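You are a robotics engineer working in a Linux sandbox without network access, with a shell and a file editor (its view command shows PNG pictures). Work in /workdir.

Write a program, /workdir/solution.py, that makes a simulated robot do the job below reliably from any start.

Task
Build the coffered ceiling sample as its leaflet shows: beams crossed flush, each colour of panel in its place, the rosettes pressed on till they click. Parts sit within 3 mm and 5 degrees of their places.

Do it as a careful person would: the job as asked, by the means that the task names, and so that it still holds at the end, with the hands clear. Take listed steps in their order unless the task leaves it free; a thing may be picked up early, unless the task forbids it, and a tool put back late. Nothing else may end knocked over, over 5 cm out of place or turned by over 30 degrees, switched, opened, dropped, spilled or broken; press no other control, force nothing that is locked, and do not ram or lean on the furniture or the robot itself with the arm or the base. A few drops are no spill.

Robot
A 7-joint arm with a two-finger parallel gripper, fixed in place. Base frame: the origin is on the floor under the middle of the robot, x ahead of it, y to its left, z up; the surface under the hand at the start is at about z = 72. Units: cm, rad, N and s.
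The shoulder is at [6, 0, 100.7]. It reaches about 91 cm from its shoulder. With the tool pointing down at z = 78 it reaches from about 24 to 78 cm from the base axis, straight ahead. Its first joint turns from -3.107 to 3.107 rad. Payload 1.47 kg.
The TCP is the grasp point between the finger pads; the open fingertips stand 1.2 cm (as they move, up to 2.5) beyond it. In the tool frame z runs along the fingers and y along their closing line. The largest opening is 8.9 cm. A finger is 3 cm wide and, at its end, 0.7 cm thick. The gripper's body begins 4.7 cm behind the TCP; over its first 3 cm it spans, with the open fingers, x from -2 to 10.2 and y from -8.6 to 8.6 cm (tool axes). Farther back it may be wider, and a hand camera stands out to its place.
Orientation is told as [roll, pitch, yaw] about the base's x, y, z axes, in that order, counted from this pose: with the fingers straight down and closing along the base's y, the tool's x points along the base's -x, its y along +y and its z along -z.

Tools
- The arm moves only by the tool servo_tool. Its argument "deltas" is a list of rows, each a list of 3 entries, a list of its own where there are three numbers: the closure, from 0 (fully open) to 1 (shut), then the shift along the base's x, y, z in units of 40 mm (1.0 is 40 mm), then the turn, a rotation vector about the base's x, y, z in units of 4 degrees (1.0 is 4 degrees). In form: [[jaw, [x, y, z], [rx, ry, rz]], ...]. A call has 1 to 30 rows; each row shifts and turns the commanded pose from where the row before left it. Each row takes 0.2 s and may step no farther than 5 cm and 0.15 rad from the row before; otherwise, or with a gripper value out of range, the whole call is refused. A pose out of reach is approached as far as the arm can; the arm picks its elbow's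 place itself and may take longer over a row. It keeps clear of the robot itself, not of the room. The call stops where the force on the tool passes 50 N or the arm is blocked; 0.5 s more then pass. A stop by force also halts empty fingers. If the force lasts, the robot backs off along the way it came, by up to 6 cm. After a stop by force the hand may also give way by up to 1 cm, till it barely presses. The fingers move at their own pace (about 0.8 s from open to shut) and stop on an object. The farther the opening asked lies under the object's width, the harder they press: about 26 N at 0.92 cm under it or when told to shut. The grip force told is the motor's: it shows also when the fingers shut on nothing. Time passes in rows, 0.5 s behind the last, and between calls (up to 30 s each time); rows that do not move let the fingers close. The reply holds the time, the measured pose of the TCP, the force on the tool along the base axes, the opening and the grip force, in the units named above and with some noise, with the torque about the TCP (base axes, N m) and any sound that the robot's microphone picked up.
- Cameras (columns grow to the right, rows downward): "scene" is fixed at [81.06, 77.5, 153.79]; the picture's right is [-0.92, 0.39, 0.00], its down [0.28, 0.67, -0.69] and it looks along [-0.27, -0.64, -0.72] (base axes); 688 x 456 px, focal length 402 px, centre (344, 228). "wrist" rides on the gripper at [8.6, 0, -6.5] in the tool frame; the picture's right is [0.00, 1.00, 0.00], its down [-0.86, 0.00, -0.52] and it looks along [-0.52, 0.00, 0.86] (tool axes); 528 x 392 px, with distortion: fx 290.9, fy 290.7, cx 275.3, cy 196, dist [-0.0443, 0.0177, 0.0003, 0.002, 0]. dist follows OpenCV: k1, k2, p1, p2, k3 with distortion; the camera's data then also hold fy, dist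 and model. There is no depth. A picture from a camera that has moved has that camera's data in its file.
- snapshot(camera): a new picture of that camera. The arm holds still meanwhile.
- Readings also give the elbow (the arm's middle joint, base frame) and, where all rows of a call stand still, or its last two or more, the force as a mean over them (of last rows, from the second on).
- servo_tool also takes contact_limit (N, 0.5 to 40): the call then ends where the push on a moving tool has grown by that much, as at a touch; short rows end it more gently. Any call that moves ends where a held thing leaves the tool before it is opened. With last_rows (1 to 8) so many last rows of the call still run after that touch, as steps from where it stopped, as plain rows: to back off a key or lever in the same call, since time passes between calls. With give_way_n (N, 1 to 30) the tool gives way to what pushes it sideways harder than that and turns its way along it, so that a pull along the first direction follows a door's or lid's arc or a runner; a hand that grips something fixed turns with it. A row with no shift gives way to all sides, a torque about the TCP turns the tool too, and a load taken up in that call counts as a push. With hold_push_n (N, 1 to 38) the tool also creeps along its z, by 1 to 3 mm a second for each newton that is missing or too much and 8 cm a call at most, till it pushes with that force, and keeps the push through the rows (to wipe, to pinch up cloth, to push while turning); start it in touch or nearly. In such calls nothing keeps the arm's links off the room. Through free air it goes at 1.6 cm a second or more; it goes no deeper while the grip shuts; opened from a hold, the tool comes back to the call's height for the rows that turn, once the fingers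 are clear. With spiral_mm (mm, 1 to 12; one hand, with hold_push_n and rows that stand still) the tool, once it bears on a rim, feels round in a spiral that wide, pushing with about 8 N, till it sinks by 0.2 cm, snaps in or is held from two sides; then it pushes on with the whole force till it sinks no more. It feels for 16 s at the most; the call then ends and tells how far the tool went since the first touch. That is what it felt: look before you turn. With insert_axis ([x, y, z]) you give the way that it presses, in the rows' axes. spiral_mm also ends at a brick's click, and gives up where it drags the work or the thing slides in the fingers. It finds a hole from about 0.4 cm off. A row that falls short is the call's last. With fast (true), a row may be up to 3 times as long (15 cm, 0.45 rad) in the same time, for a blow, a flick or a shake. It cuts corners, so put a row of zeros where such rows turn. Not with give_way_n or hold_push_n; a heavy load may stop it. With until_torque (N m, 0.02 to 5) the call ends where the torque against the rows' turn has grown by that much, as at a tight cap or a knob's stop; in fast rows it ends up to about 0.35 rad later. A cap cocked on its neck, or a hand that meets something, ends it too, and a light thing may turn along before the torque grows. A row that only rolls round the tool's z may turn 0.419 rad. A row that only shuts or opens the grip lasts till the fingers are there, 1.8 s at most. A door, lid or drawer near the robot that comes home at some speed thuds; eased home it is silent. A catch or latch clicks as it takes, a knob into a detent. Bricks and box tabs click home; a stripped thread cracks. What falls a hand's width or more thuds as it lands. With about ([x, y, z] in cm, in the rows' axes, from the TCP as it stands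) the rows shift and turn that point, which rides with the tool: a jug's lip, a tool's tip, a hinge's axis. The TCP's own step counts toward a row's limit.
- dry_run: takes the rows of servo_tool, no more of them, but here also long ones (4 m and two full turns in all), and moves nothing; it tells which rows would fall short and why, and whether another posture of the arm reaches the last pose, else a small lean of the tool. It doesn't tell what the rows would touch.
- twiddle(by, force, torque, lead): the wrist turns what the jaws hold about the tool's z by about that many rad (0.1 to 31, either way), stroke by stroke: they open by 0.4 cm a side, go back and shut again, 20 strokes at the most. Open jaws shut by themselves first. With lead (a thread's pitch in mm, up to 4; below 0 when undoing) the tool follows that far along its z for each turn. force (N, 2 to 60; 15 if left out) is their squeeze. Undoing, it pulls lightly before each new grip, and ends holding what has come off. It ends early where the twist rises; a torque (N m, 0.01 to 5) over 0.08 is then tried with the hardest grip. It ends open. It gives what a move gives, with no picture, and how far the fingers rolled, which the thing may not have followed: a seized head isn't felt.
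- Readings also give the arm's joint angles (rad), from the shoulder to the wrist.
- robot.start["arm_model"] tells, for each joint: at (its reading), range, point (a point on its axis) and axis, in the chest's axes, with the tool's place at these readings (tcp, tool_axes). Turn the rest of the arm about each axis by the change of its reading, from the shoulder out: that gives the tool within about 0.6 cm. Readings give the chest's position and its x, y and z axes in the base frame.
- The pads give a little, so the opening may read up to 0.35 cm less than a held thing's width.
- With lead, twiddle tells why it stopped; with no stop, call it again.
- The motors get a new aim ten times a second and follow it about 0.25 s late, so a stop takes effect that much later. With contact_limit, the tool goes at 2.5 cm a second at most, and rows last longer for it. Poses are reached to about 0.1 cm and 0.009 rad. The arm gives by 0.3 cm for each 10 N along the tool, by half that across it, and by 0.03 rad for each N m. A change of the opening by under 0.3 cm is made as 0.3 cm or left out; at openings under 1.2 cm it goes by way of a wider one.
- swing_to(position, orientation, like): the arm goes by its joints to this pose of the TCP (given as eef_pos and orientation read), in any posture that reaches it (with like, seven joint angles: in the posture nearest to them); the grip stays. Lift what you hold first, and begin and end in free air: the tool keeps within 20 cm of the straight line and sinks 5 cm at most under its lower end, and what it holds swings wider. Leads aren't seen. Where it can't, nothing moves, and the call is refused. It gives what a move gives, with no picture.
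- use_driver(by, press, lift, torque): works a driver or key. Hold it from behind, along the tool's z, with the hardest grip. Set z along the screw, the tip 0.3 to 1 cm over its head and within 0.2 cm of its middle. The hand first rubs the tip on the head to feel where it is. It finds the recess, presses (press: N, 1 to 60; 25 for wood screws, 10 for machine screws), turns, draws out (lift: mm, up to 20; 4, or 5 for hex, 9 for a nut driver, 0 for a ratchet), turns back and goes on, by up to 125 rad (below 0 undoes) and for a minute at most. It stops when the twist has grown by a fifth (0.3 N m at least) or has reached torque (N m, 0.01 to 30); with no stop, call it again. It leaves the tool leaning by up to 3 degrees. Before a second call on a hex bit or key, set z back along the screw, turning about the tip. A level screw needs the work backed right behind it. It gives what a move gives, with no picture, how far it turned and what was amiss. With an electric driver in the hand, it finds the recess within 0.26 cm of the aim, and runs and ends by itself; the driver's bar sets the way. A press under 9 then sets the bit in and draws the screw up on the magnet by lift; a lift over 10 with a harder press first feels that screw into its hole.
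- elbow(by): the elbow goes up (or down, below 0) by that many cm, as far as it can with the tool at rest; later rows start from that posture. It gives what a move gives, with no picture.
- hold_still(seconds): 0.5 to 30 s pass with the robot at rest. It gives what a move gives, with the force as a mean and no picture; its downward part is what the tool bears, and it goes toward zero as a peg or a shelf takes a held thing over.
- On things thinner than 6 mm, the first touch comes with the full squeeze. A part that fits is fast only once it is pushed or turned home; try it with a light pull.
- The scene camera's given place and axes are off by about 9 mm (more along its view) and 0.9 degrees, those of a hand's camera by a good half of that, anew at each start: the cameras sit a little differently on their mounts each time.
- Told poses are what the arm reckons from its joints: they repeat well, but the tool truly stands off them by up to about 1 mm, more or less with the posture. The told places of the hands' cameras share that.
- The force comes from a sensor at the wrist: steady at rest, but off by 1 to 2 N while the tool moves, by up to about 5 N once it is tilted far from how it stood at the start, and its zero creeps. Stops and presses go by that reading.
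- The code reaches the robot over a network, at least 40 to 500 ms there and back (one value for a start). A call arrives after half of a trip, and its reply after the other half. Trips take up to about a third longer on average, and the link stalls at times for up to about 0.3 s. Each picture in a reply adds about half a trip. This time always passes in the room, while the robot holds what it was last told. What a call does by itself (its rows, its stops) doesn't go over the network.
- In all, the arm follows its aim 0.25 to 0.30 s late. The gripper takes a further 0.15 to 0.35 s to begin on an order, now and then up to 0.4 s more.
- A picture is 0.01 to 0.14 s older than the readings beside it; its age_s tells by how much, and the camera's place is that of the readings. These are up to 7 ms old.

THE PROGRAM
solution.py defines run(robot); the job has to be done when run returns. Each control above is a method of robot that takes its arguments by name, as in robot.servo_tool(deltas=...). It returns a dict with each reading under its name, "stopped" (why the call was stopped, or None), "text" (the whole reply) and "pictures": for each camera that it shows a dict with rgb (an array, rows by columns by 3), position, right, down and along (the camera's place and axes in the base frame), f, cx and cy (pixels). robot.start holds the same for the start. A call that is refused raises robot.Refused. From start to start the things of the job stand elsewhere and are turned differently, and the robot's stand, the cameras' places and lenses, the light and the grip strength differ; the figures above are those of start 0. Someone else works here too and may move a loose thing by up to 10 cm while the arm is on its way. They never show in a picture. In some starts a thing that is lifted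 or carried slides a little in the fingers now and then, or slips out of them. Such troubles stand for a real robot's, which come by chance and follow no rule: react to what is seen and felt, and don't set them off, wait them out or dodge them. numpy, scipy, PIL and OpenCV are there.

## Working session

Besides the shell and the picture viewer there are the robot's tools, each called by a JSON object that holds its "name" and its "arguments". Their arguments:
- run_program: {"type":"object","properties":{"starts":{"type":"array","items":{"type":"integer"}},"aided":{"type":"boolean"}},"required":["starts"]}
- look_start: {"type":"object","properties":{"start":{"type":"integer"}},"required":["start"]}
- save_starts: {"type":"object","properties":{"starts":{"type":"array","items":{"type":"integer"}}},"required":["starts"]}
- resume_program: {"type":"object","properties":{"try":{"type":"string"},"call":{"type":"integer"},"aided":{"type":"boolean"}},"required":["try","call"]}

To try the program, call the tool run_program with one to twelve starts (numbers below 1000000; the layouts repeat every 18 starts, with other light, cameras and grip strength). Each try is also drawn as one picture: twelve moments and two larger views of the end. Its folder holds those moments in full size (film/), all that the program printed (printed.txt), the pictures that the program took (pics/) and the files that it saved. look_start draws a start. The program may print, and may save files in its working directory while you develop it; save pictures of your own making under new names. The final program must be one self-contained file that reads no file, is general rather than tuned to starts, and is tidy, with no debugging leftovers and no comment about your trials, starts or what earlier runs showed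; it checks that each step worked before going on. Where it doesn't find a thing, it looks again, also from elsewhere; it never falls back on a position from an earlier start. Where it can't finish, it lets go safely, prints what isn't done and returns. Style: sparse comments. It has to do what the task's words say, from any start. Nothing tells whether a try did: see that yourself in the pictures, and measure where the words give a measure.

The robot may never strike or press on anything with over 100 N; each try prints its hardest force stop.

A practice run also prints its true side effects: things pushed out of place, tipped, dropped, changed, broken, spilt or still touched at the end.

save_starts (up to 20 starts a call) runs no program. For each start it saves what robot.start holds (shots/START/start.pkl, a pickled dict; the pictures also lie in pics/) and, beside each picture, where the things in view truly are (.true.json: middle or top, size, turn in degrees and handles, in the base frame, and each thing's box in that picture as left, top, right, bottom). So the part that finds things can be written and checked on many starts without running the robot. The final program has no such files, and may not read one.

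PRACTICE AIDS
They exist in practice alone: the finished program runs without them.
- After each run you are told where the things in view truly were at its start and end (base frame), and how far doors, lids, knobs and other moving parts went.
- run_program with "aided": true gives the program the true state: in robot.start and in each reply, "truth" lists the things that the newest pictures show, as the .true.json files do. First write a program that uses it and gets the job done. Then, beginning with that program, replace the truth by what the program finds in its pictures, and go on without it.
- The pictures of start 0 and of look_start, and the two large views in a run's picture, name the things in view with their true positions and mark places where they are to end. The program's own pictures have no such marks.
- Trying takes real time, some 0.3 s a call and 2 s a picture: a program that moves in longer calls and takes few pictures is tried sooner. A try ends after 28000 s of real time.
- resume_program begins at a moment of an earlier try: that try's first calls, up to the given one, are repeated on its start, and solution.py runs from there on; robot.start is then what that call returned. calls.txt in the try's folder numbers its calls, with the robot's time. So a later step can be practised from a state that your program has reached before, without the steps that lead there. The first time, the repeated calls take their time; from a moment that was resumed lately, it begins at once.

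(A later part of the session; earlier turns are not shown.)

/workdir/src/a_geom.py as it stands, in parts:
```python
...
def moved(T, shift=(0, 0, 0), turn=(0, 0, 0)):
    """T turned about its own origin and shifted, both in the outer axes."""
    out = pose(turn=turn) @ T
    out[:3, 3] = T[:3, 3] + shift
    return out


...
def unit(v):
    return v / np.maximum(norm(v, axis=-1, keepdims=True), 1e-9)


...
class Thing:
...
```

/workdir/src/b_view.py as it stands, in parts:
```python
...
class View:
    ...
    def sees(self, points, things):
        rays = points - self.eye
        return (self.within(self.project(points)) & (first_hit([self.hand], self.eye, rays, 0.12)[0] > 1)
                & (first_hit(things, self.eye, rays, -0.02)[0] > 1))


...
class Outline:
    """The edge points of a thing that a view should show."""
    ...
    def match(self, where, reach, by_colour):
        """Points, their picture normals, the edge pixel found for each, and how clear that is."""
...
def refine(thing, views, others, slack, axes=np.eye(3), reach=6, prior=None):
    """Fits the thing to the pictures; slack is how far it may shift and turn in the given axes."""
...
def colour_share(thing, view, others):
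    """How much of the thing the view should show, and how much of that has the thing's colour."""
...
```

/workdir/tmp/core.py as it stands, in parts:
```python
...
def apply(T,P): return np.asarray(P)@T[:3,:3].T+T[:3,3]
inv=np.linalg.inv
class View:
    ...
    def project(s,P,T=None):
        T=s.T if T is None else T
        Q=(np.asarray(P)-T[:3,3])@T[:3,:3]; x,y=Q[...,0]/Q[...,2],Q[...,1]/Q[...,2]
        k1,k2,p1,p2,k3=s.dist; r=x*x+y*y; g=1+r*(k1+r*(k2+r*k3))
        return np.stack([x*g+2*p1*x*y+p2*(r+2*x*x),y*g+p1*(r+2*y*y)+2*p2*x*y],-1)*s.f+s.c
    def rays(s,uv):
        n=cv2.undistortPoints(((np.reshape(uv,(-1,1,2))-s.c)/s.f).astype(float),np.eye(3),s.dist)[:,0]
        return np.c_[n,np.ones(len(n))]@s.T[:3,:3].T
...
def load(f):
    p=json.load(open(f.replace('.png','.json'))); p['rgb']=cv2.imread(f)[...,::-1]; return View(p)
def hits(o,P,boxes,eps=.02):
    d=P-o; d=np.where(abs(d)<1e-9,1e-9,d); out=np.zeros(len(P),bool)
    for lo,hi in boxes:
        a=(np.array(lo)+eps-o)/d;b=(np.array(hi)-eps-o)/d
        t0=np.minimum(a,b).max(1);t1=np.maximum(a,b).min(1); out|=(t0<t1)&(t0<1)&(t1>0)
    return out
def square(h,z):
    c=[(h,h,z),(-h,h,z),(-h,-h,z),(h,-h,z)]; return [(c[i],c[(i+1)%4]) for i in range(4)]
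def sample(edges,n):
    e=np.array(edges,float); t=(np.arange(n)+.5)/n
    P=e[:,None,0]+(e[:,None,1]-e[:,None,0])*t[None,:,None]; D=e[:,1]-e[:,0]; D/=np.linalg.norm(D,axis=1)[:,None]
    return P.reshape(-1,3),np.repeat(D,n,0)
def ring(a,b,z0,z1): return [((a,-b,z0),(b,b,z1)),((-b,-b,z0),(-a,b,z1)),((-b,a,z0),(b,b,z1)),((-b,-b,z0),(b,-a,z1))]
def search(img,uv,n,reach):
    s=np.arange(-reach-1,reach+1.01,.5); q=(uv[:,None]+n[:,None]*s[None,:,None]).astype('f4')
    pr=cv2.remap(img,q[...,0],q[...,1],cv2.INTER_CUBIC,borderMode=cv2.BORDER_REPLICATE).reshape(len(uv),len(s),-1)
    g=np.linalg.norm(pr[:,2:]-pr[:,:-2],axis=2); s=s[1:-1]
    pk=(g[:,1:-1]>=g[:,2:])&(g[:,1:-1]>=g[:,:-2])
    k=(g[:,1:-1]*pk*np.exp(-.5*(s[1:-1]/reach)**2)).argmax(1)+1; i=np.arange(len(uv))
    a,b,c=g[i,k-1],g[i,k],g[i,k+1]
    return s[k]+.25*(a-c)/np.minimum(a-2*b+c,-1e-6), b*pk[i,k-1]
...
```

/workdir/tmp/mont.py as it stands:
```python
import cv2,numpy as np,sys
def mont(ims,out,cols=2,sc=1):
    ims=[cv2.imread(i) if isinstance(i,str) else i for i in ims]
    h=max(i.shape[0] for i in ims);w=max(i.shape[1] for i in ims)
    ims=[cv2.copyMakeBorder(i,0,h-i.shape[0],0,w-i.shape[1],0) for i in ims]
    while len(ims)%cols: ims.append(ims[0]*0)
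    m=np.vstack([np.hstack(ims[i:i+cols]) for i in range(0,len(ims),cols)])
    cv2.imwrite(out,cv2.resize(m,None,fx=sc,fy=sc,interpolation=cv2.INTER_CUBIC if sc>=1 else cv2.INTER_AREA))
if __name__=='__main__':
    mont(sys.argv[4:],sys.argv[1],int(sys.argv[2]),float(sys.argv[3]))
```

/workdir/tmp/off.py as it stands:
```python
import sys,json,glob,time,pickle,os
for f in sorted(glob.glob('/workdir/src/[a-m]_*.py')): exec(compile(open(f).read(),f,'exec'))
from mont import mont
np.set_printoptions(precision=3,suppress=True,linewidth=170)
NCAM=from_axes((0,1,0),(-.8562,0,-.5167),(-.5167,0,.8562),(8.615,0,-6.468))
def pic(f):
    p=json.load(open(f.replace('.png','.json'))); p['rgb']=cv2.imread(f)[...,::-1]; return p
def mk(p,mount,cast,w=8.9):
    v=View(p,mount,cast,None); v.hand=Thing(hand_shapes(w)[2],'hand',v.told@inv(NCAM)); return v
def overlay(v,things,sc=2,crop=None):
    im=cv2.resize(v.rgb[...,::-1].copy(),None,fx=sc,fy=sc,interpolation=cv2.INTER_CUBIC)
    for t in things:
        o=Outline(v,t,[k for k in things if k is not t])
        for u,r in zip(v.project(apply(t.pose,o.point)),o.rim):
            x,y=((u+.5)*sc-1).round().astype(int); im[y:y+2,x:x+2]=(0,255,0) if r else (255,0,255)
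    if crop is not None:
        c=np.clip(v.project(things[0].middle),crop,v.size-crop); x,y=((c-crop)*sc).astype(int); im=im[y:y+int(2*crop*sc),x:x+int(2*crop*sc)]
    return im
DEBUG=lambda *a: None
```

```bash
cd /workdir/tmp; cat > t3.py <<'E'
from off import *
import core
cal=pickle.load(open('cal.pkl','rb')); allp=pickle.load(open('parts.pkl','rb'))
data=[];items=[];ims=[]
for s,(M,cast,F,L) in cal.items():
    vs=[mk(pic(f),M,cast) for f in sorted(glob.glob(f'../runs/006_start{s}/pics/*wrist.png'))[1:]]
    th=[Thing({'B':BEAM,'P':PANEL,'R':ROSETTE}[k],c,T) for k,c,T in allp[s]]
    for t in th:
        oth=[k for k in th if k is not t]
        if t.shape is ROSETTE:
            t=refine(t,[vs[0],vs[11],vs[12]],oth,FLAT)
            for v in vs[11:13]:
                o=Outline(v,t,oth); p,n,q,c=o.match(t.pose,3,False)
                if not len(p): continue
                P=apply(t.pose,p); r=unit(v.rays(q)); Q=v.eye+r*dot(P-v.eye,r)[:,None]
                data+=list(np.c_[np.degrees(np.arcsin(o.out[:,2])),dot(apply(inv(t.pose),Q),o.out)][o.rim&(c>.5)])
                if len(p)>60 and s in(0,1,7,11): ims.append(overlay(v,[t],4,32))
        if t.shape is PANEL and colour_share(t,vs[10],oth)[0]>.9: items.append((t,[vs[10],vs[3],vs[4]]))
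data=np.array(data)
for a in range(-60,70,10):
    m=abs(data[:,0]-a)<5
    if m.sum()>5: print(a,m.sum(),np.percentile(data[m,1],[25,50,75]))
mont(ims[:12],'a.png',6)
def panel(d):
    w,t,ro,ri,h,kt=d
    return *core.sample(core.square(w,0)+core.square(w,t)+core.square(ro,h)+core.square(ri,h),10),[((-w,-w,0),(w,w,t)),((-.9,-.9,0),(.9,.9,3.6))]+core.ring(ri,ro,0,h)
for d0 in([3.5,.5,3.1,2.6,.8,0],[3.5,.65,3.1,2.7,.9,0],[3.5,.4,3.1,2.7,.65,0]):
  x=np.array(d0); poses=[t.pose for t,_ in items]
  for it in range(4):
    A=[];b=[]
    P,D,bx=panel(x)
    for j,(t,vv) in enumerate(items):
        rows=[];rs=[];T=poses[j]
        for v in vv[:1]:
            uv=v.project(apply(T,P)); tt=v.project(apply(T,P+.01*D))-uv; n=unit(tt[:,::-1]*(1,-1))
            i=np.flatnonzero(v.sees(apply(T,P),[])&~core.hits(apply(inv(T),v.eye),P,bx)); s,g=core.search(v.image,uv[i],n[i],2)
            J=[dot(v.project(apply(T,panel(x+.01*e)[0][i]))-uv[i],n[i])/.01 for e in np.eye(6)[:5]]+[dot(v.project(apply(moved(T,.01*e[:3],.01*e[3:]),P[i]))-uv[i],n[i])/.01 for e in np.eye(6)[[0,1,5]]]
            w=np.sqrt((g>4)/(1+(s/.6)**2)); rows.append(np.array(J).T*w[:,None]); rs.append(s*w)
        J=np.vstack(rows);r=np.concatenate(rs); K=J[:,5:]; Pj=np.eye(len(r))-K@np.linalg.pinv(K); A.append(Pj@J[:,:5]); b.append(Pj@r)
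        d=np.linalg.pinv(K)@r; poses[j]=moved(T,(d[0],d[1],0),d[2]*Z)
    x[:5]+=np.linalg.lstsq(np.vstack(A),np.concatenate(b),rcond=None)[0]
  print(x,np.std(np.concatenate(b)),len(items))
E
python3 t3.py
```

```text
-50 16 [0.808 0.82  0.84 ]
-40 86 [0.911 0.948 0.997]
-30 81 [1.018 1.051 1.085]
-20 122 [1.103 1.132 1.17 ]
-10 142 [1.1   1.166 1.21 ]
0 537 [1.131 1.197 1.231]
10 143 [1.309 1.362 1.407]
20 134 [1.41  1.448 1.485]
30 62 [1.492 1.516 1.542]
40 119 [1.517 1.541 1.568]
50 30 [1.524 1.549 1.576]Traceback (most recent call last):
  File "/workdir/tmp/t3.py", line 23, in <module>
    mont(ims[:12],'a.png',6)
    ~~~~^^^^^^^^^^^^^^^^^^^^
  File "/workdir/tmp/mont.py", line 4, in mont
    h=max(i.shape[0] for i in ims);w=max(i.shape[1] for i in ims)
ValueError: max() iterable argument is empty
```

View /workdir/tmp/a.png

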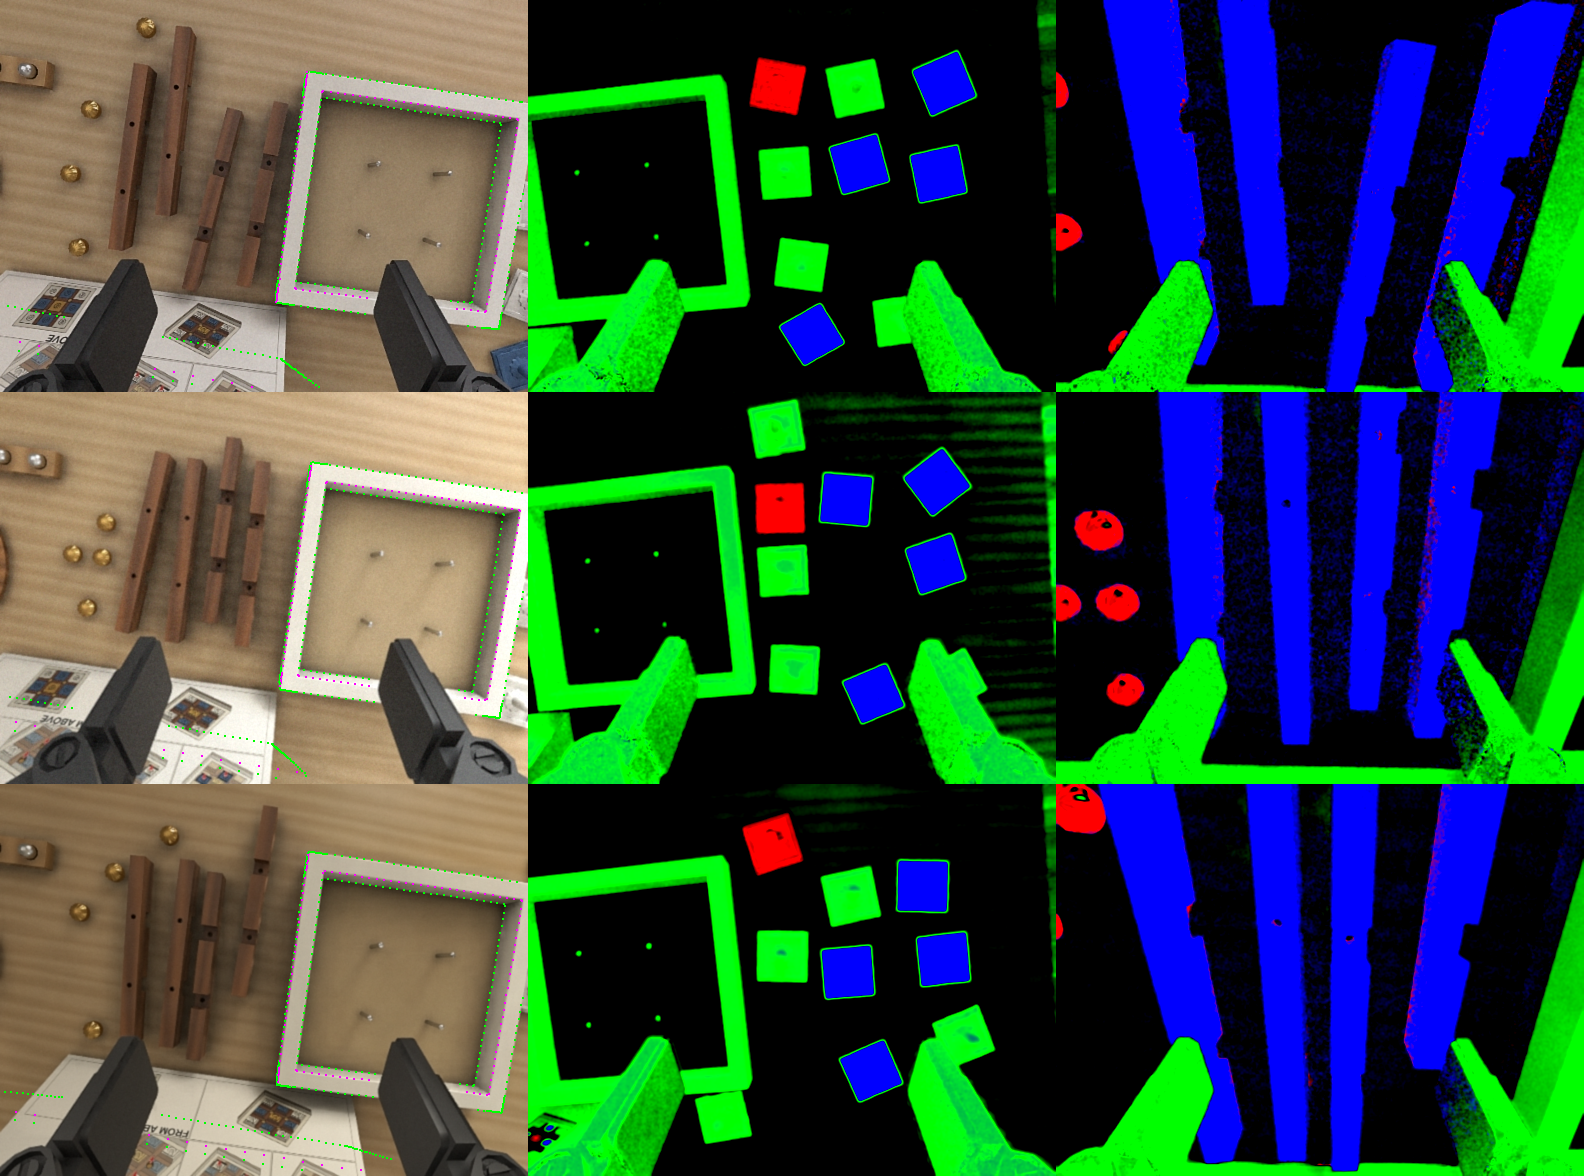

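```bash
cd /workdir && ls -la . src tmp runs && cat src/a_geom.py
```

```text
.:
total 36
drwxr-xr-x  8 agent agent 4096 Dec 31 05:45 .
drwxr-xr-x 22 root  root  4096 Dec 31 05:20 ..
drwxr-xr-x  2 agent agent 4096 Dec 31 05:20 pics
drwxr-xr-x 18 agent agent 4096 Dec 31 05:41 runs
drwxr-xr-x 20 agent agent 4096 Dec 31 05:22 shots
-rw-r--r--  1 agent agent 3087 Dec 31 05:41 solution.py
drwxr-xr-x  2 agent agent 4096 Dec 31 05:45 src
drwxr-xr-x  3 agent agent 4096 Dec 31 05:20 start0
drwxr-xr-x  2 agent agent 4096 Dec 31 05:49 tmp

runs:
total 72
drwxr-xr-x 18 agent agent 4096 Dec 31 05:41 .
drwxr-xr-x  8 agent agent 4096 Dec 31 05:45 ..
drwxr-xr-x  3 agent agent 4096 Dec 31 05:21 001_start0
drwxr-xr-x  4 agent agent 4096 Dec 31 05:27 003_start2
drwxr-xr-x  4 agent agent 4096 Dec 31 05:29 004_start2
drwxr-xr-x  4 agent agent 4096 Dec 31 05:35 005_start2
drwxr-xr-x  4 agent agent 4096 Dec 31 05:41 006_start0
drwxr-xr-x  4 agent agent 4096 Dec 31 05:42 006_start1
drwxr-xr-x  4 agent agent 4096 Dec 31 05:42 006_start10
drwxr-xr-x  4 agent agent 4096 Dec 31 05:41 006_start11
drwxr-xr-x  4 agent agent 4096 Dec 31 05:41 006_start12
drwxr-xr-x  4 agent agent 4096 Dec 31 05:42 006_start15
drwxr-xr-x  4 agent agent 4096 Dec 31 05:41 006_start16
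drwxr-xr-x  4 agent agent 4096 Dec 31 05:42 006_start17
drwxr-xr-x  4 agent agent 4096 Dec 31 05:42 006_start3
drwxr-xr-x  4 agent agent 4096 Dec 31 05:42 006_start4
drwxr-xr-x  4 agent agent 4096 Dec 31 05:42 006_start7
drwxr-xr-x  4 agent agent 4096 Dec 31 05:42 006_start8

src:
total 36
drwxr-xr-x 2 agent agent  4096 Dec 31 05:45 .
drwxr-xr-x 8 agent agent  4096 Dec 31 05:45 ..
-rw-r--r-- 1 agent agent  8973 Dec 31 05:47 a_geom.py
-rw-r--r-- 1 agent agent 16061 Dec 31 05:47 b_view.py

tmp:
total 20272
drwxr-xr-x 2 agent agent    4096 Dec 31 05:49 .
drwxr-xr-x 8 agent agent    4096 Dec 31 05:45 ..
-rw-r--r-- 1 agent agent 1638127 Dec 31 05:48 a.png
-rw-r--r-- 1 agent agent 1797381 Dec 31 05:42 b.png
-rw-r--r-- 1 agent agent     240 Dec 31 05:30 ba.npy
-rw-r--r-- 1 agent agent    1876 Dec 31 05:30 ba.py
-rw-r--r-- 1 agent agent     953 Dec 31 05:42 c1.py
-rw-r--r-- 1 agent agent    6494 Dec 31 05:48 cal.pkl
-rw-r--r-- 1 agent agent    3489 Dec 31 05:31 core.py
-rw-r--r-- 1 agent agent    1013 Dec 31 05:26 geo.py
-rw-r--r-- 1 agent agent    2573 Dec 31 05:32 head.py
-rw-r--r-- 1 agent agent 2071141 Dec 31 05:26 leaf.png
-rw-r--r-- 1 agent agent    3154 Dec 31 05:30 m2.py
-rw-r--r-- 1 agent agent    1283 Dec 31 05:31 m3.py
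-rw-r--r-- 1 agent agent    2150 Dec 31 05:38 m4.py
-rw-r--r-- 1 agent agent    1373 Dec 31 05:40 m5.py
-rw-r--r-- 1 agent agent     595 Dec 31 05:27 mont.py
-rw-r--r-- 1 agent agent    1089 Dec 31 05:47 off.py
-rw-r--r-- 1 agent agent   32260 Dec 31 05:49 parts.pkl
-rw-r--r-- 1 agent agent 3413365 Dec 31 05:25 scene0.png
-rw-r--r-- 1 agent agent 3217105 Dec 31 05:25 scene1.png
-rw-r--r-- 1 agent agent 3297853 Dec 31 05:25 scene2.png
-rw-r--r-- 1 agent agent    1125 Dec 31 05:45 t1.py
-rw-r--r-- 1 agent agent     816 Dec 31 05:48 t2.py
-rw-r--r-- 1 agent agent    2522 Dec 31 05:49 t3.py
-rw-r--r-- 1 agent agent 1687956 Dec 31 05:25 wrist0.png
-rw-r--r-- 1 agent agent 1697466 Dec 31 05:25 wrist1.png
-rw-r--r-- 1 agent agent 1804140 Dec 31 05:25 wrist2.png
-rw-r--r-- 1 agent agent     457 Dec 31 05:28 z.py
"""Builds the coffered ceiling sample: lower beams, upper beams, panels, rosettes.

Lengths are in cm. A pose is a 4 x 4 matrix, in the base frame unless said otherwise.
"""
import itertools
from functools import lru_cache

import cv2
import numpy as np
from numpy.linalg import inv, norm
from scipy.optimize import least_squares
from scipy.spatial import ConvexHull, cKDTree
from scipy.spatial.transform import Rotation

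X, Y, Z = np.eye(3)
DEG = np.pi / 180


# ---------------------------------------------------------------- geometry

def pose(shift=(0, 0, 0), turn=(0, 0, 0)):
    T = np.eye(4)
    T[:3, :3] = cv2.Rodrigues(np.array(turn, float))[0]
    T[:3, 3] = shift
    return T


def from_axes(x, y, z, origin):
    return np.vstack([np.c_[x, y, z, origin], [0, 0, 0, 1]])


def apply(T, points):
    return np.asarray(points) @ T[:3, :3].T + T[:3, 3]


def moved(T, shift=(0, 0, 0), turn=(0, 0, 0)):
    """T turned about its own origin and shifted, both in the outer axes."""
    out = pose(turn=turn) @ T
    out[:3, 3] = T[:3, 3] + shift
    return out


def between(A, B):
    """The shift and turn that take pose A to pose B."""
    return B[:3, 3] - A[:3, 3], Rotation.from_matrix(B[:3, :3] @ A[:3, :3].T).as_rotvec()


def unit(v):
    return v / np.maximum(norm(v, axis=-1, keepdims=True), 1e-9)


def dot(a, b):
    return (a * b).sum(-1)


def angle(a, b):
    return np.arccos(np.clip(dot(unit(a), unit(b)), -1, 1))


def box(xs, ys, zs):
    return list(itertools.product(xs, ys, zs))


def lathe(profile, x=0.0, y=0.0, sides=20):
    turns = np.arange(sides) * 2 * np.pi / sides
    return [(x + r * np.cos(a), y + r * np.sin(a), z) for r, z in profile for a in turns]


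def square_ring(inner, outer, zs):
    bars = [(inner, outer), (-outer, -inner)]
    return [box(b, (-outer, outer), zs) for b in bars] + [box((-outer, outer), b, zs) for b in bars]


class Shape:
    """A union of convex pieces, with sample points along its edges and over its skin."""

    def __init__(self, pieces, holes=(), spacing=0.5):
        hulls = [ConvexHull(np.array(p, float)) for p in pieces]
        self.planes = [np.unique(h.equations.round(5) + 0.0, axis=0) for h in hulls]
        self.corners = np.vstack([h.points for h in hulls])
        self.low, self.high = self.corners.min(0), self.corners.max(0)
        self.middle = (self.low + self.high) / 2
        self.edges = np.concatenate([self._edges(h) for h in hulls] + [self._hole(*h) for h in holes])
        self.sharp = np.abs(dot(self.edges[:, 2], self.edges[:, 3]) - 0.8) > 0.1999
        skin = np.concatenate([self._skin(h, spacing) for h in hulls])
        skin = skin[self.distance(skin[:, 0] + 0.03 * skin[:, 1]) > 0.01]
        skin = skin[np.unique((skin[:, 0] / spacing).round(), axis=0, return_index=True)[1]]
        self.skin = np.vstack([skin[:, 0], self.corners])
        core = skin[:, 0] - 0.2 * skin[:, 1]
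        self.core = np.random.default_rng(0).permutation(core[self.distance(core) < -0.1])

    def _edges(self, hull):
        """Rows of point, direction and the normals of the two faces that meet there."""
        rows = []
        for i, k in np.argwhere(hull.neighbors > np.arange(len(hull.neighbors))[:, None]):
            n1, n2 = hull.equations[[i, hull.neighbors[i, k]], :3]
            if n1 @ n2 < 0.9998:
                a, b = hull.points[np.delete(hull.simplices[i], k)]
                count = max(1, int(min(6 * norm(b - a) ** 0.5, 5 * norm(b - a))))
                rows += [(a + (b - a) * (t + 0.5) / count, unit(b - a), n1, n2) for t in range(count)]
        rows = np.array(rows)
        for own, other in ((2, 3), (3, 2)):
            n, m = rows[:, own], rows[:, other]
            inward = unit(n * dot(n, m)[:, None] - m)
            rows = rows[self.distance(rows[:, 0] + 0.02 * n + 0.04 * inward) > 0.01]
        return rows

    @staticmethod
    def _hole(centre, normal, radius):
        turns = np.arange(16) * np.pi / 8
        out = np.c_[np.cos(turns), np.sin(turns), 0 * turns]
        return np.array([(centre + radius * o, np.cross(Z, o), normal, normal) for o in out])

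    @staticmethod
    def _skin(hull, spacing):
        out = []
        for (a, b, c), plane in zip(hull.points[hull.simplices], hull.equations):
            n = int(max(norm(a - b), norm(b - c), norm(c - a)) / spacing) + 1
            i, j = np.triu_indices(n + 1)
            points = a + np.outer(i, b - a) / n + np.outer(j - i, c - a) / n
            out.append(np.stack([points, np.broadcast_to(plane[:3], points.shape)], 1))
        return np.concatenate(out)

    def distance(self, points):
        """Signed distance; too small rather than too large beyond an edge."""
        return np.min([(points @ p[:, :3].T + p[:, 3]).max(-1) for p in self.planes], axis=0)

    def cast(self, eye, rays, grow=0.0):
        """How many ray lengths each ray goes before it enters the shape."""
        rays = np.where(np.abs(rays) < 1e-9, 1e-9, rays)
        a, b = (self.low - grow - eye) / rays, (self.high + grow - eye) / rays
        near = np.flatnonzero(np.minimum(a, b).max(1) < np.maximum(a, b).min(1))
        out = np.full(len(rays), np.inf)
        for planes in self.planes if len(near) else ():
            rate = planes[:, :3] @ rays[near].T + 1e-12
            t = (grow - planes[:, :3] @ eye - planes[:, 3])[:, None] / rate
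            enter = np.where(rate < 0, t, -np.inf).max(0)
            leave = np.where(rate > 0, t, np.inf).min(0)
            out[near] = np.minimum(out[near], np.where((enter < leave) & (enter > 0), enter, np.inf))
        return out


class Thing:
    def __init__(self, shape, colour, where):
        self.shape, self.colour, self.pose = shape, colour, where

    def at(self, where):
        return Thing(self.shape, self.colour, where)

    @property
    def middle(self):
        return apply(self.pose, self.shape.middle)

    def distance(self, points, limit=3.0):
        """Distance of each point; only a lower bound where it is beyond the limit."""
        local = apply(inv(self.pose), points)
        out = np.maximum(self.shape.low - local, local - self.shape.high).max(-1)
        near = out < limit
        if near.any():
            out[near] = self.shape.distance(local[near])
        return out


def first_hit(things, eye, rays, grow=0.0):
    """For each ray, how far it goes and the colour of the thing that it meets."""
    reach, colour = np.full(len(rays), np.inf), np.full(len(rays), "", "U5")
    for thing in things:
        back = inv(thing.pose)
        t = thing.shape.cast(apply(back, eye), rays @ back[:3, :3].T, grow)
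        colour[t < reach] = thing.colour
        reach = np.minimum(reach, t)
    return reach, colour


# ---------------------------------------------------------------- the kit and the hand

PIN = 4.6
PIN_TOP = 3.7
FLOOR = 2.0
RIM = 3.0
CROSSINGS = list(itertools.product((-PIN, PIN), repeat=2))

FRAME = Shape(square_ring(12.82, 14.98, (0.12, RIM - 0.07)), spacing=1.0)
BOARD = Shape([box((-15, 15), (-15, 15), (-FLOOR, 0))]
              + [lathe([(0.3, 0), (0.3, PIN_TOP)], x, y, 8) for x, y in CROSSINGS], spacing=3.0)
BEAM = Shape([box((-12.7, 12.7), (-1, 1), (-1.5, 0))]
             + [box(xs, (-1, 1), (0, 1.5)) for xs in ((-12.7, -5.65), (-3.55, 3.55), (5.65, 12.7))],
             holes=[(np.array([x, 0, z]), n, 0.34) for x in (-PIN, PIN) for z, n in ((0, Z), (-1.5, -Z))])
PANEL = Shape([box((-3.5, 3.5), (-3.5, 3.5), (0, 0.5)), lathe([(0.8, 0.5), (0.8, 2.9), (0.3, 3.6)])]
              + square_ring(2.6, 3.1, (0.5, 0.8)))
ROSETTE = Shape([lathe([(1.2, 0), (1.22, 0.9), (0.8, 1.35), (0.2, 1.6)])], spacing=0.3)
LEAFLET = Shape([box((0, -0.5), (-21.2, 21.2), (0,)) + box((-14.7, -15.2), (-21.2, 21.2), (26.5,))], spacing=1.0)


def fingertip(width):
    """How far the fingertips stand beyond the TCP at this opening."""
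    return np.interp(width, [0, 1.8, 2.7, 3.6, 4.5, 6.2, 7.5, 8.9], [2.42, 2.5, 2.48, 2.43, 2.35, 2.05, 1.7, 1.2])


@lru_cache(None)
def _hand_shapes(width):
    y, tip = width / 2, fingertip(width)
    finger = [box((-1.55, 1.55), (y, y + 0.75), (tip - 4.4, tip)),
              box((-1.0, 1.0), (y + 0.3, y + 1.45), (tip - 6, tip - 1.5))]
    knuckle = box((-1.6, 1.6), (y, y + 1.7), (tip - 4.1,)) + box((-1.6, 1.6), (y - 0.2, y + 4.3), (tip - 6.5, -7))
    body = [box((-2.9, 2.9), (-5.3, 5.3), (-15, -5.5)), box((-5.3, -2.9), (-2.3, 2.3), (-13.2, -7.8)),
            lathe([(4.6, -29), (4.6, -14)], sides=10)]
    camera = [box((7, 10.8), (-1.8, 1.8), (-10, -5.2)), box((2.9, 9), (-1, 1), (-12.5, -8.5))]

    def pair(pieces):
        return [np.array(p) * (1, side, 1) for p in pieces for side in (1, -1)]

    return (Shape(pair(finger), spacing=0.4), Shape(pair([knuckle]) + body + camera, spacing=1.2),
            Shape(pair(finger + [knuckle]), spacing=3.0))


def hand_shapes(width):
    """The fingers, the rest of the hand, and the part of it that the wrist camera sees."""
    return _hand_shapes(round(float(width), 1))
```

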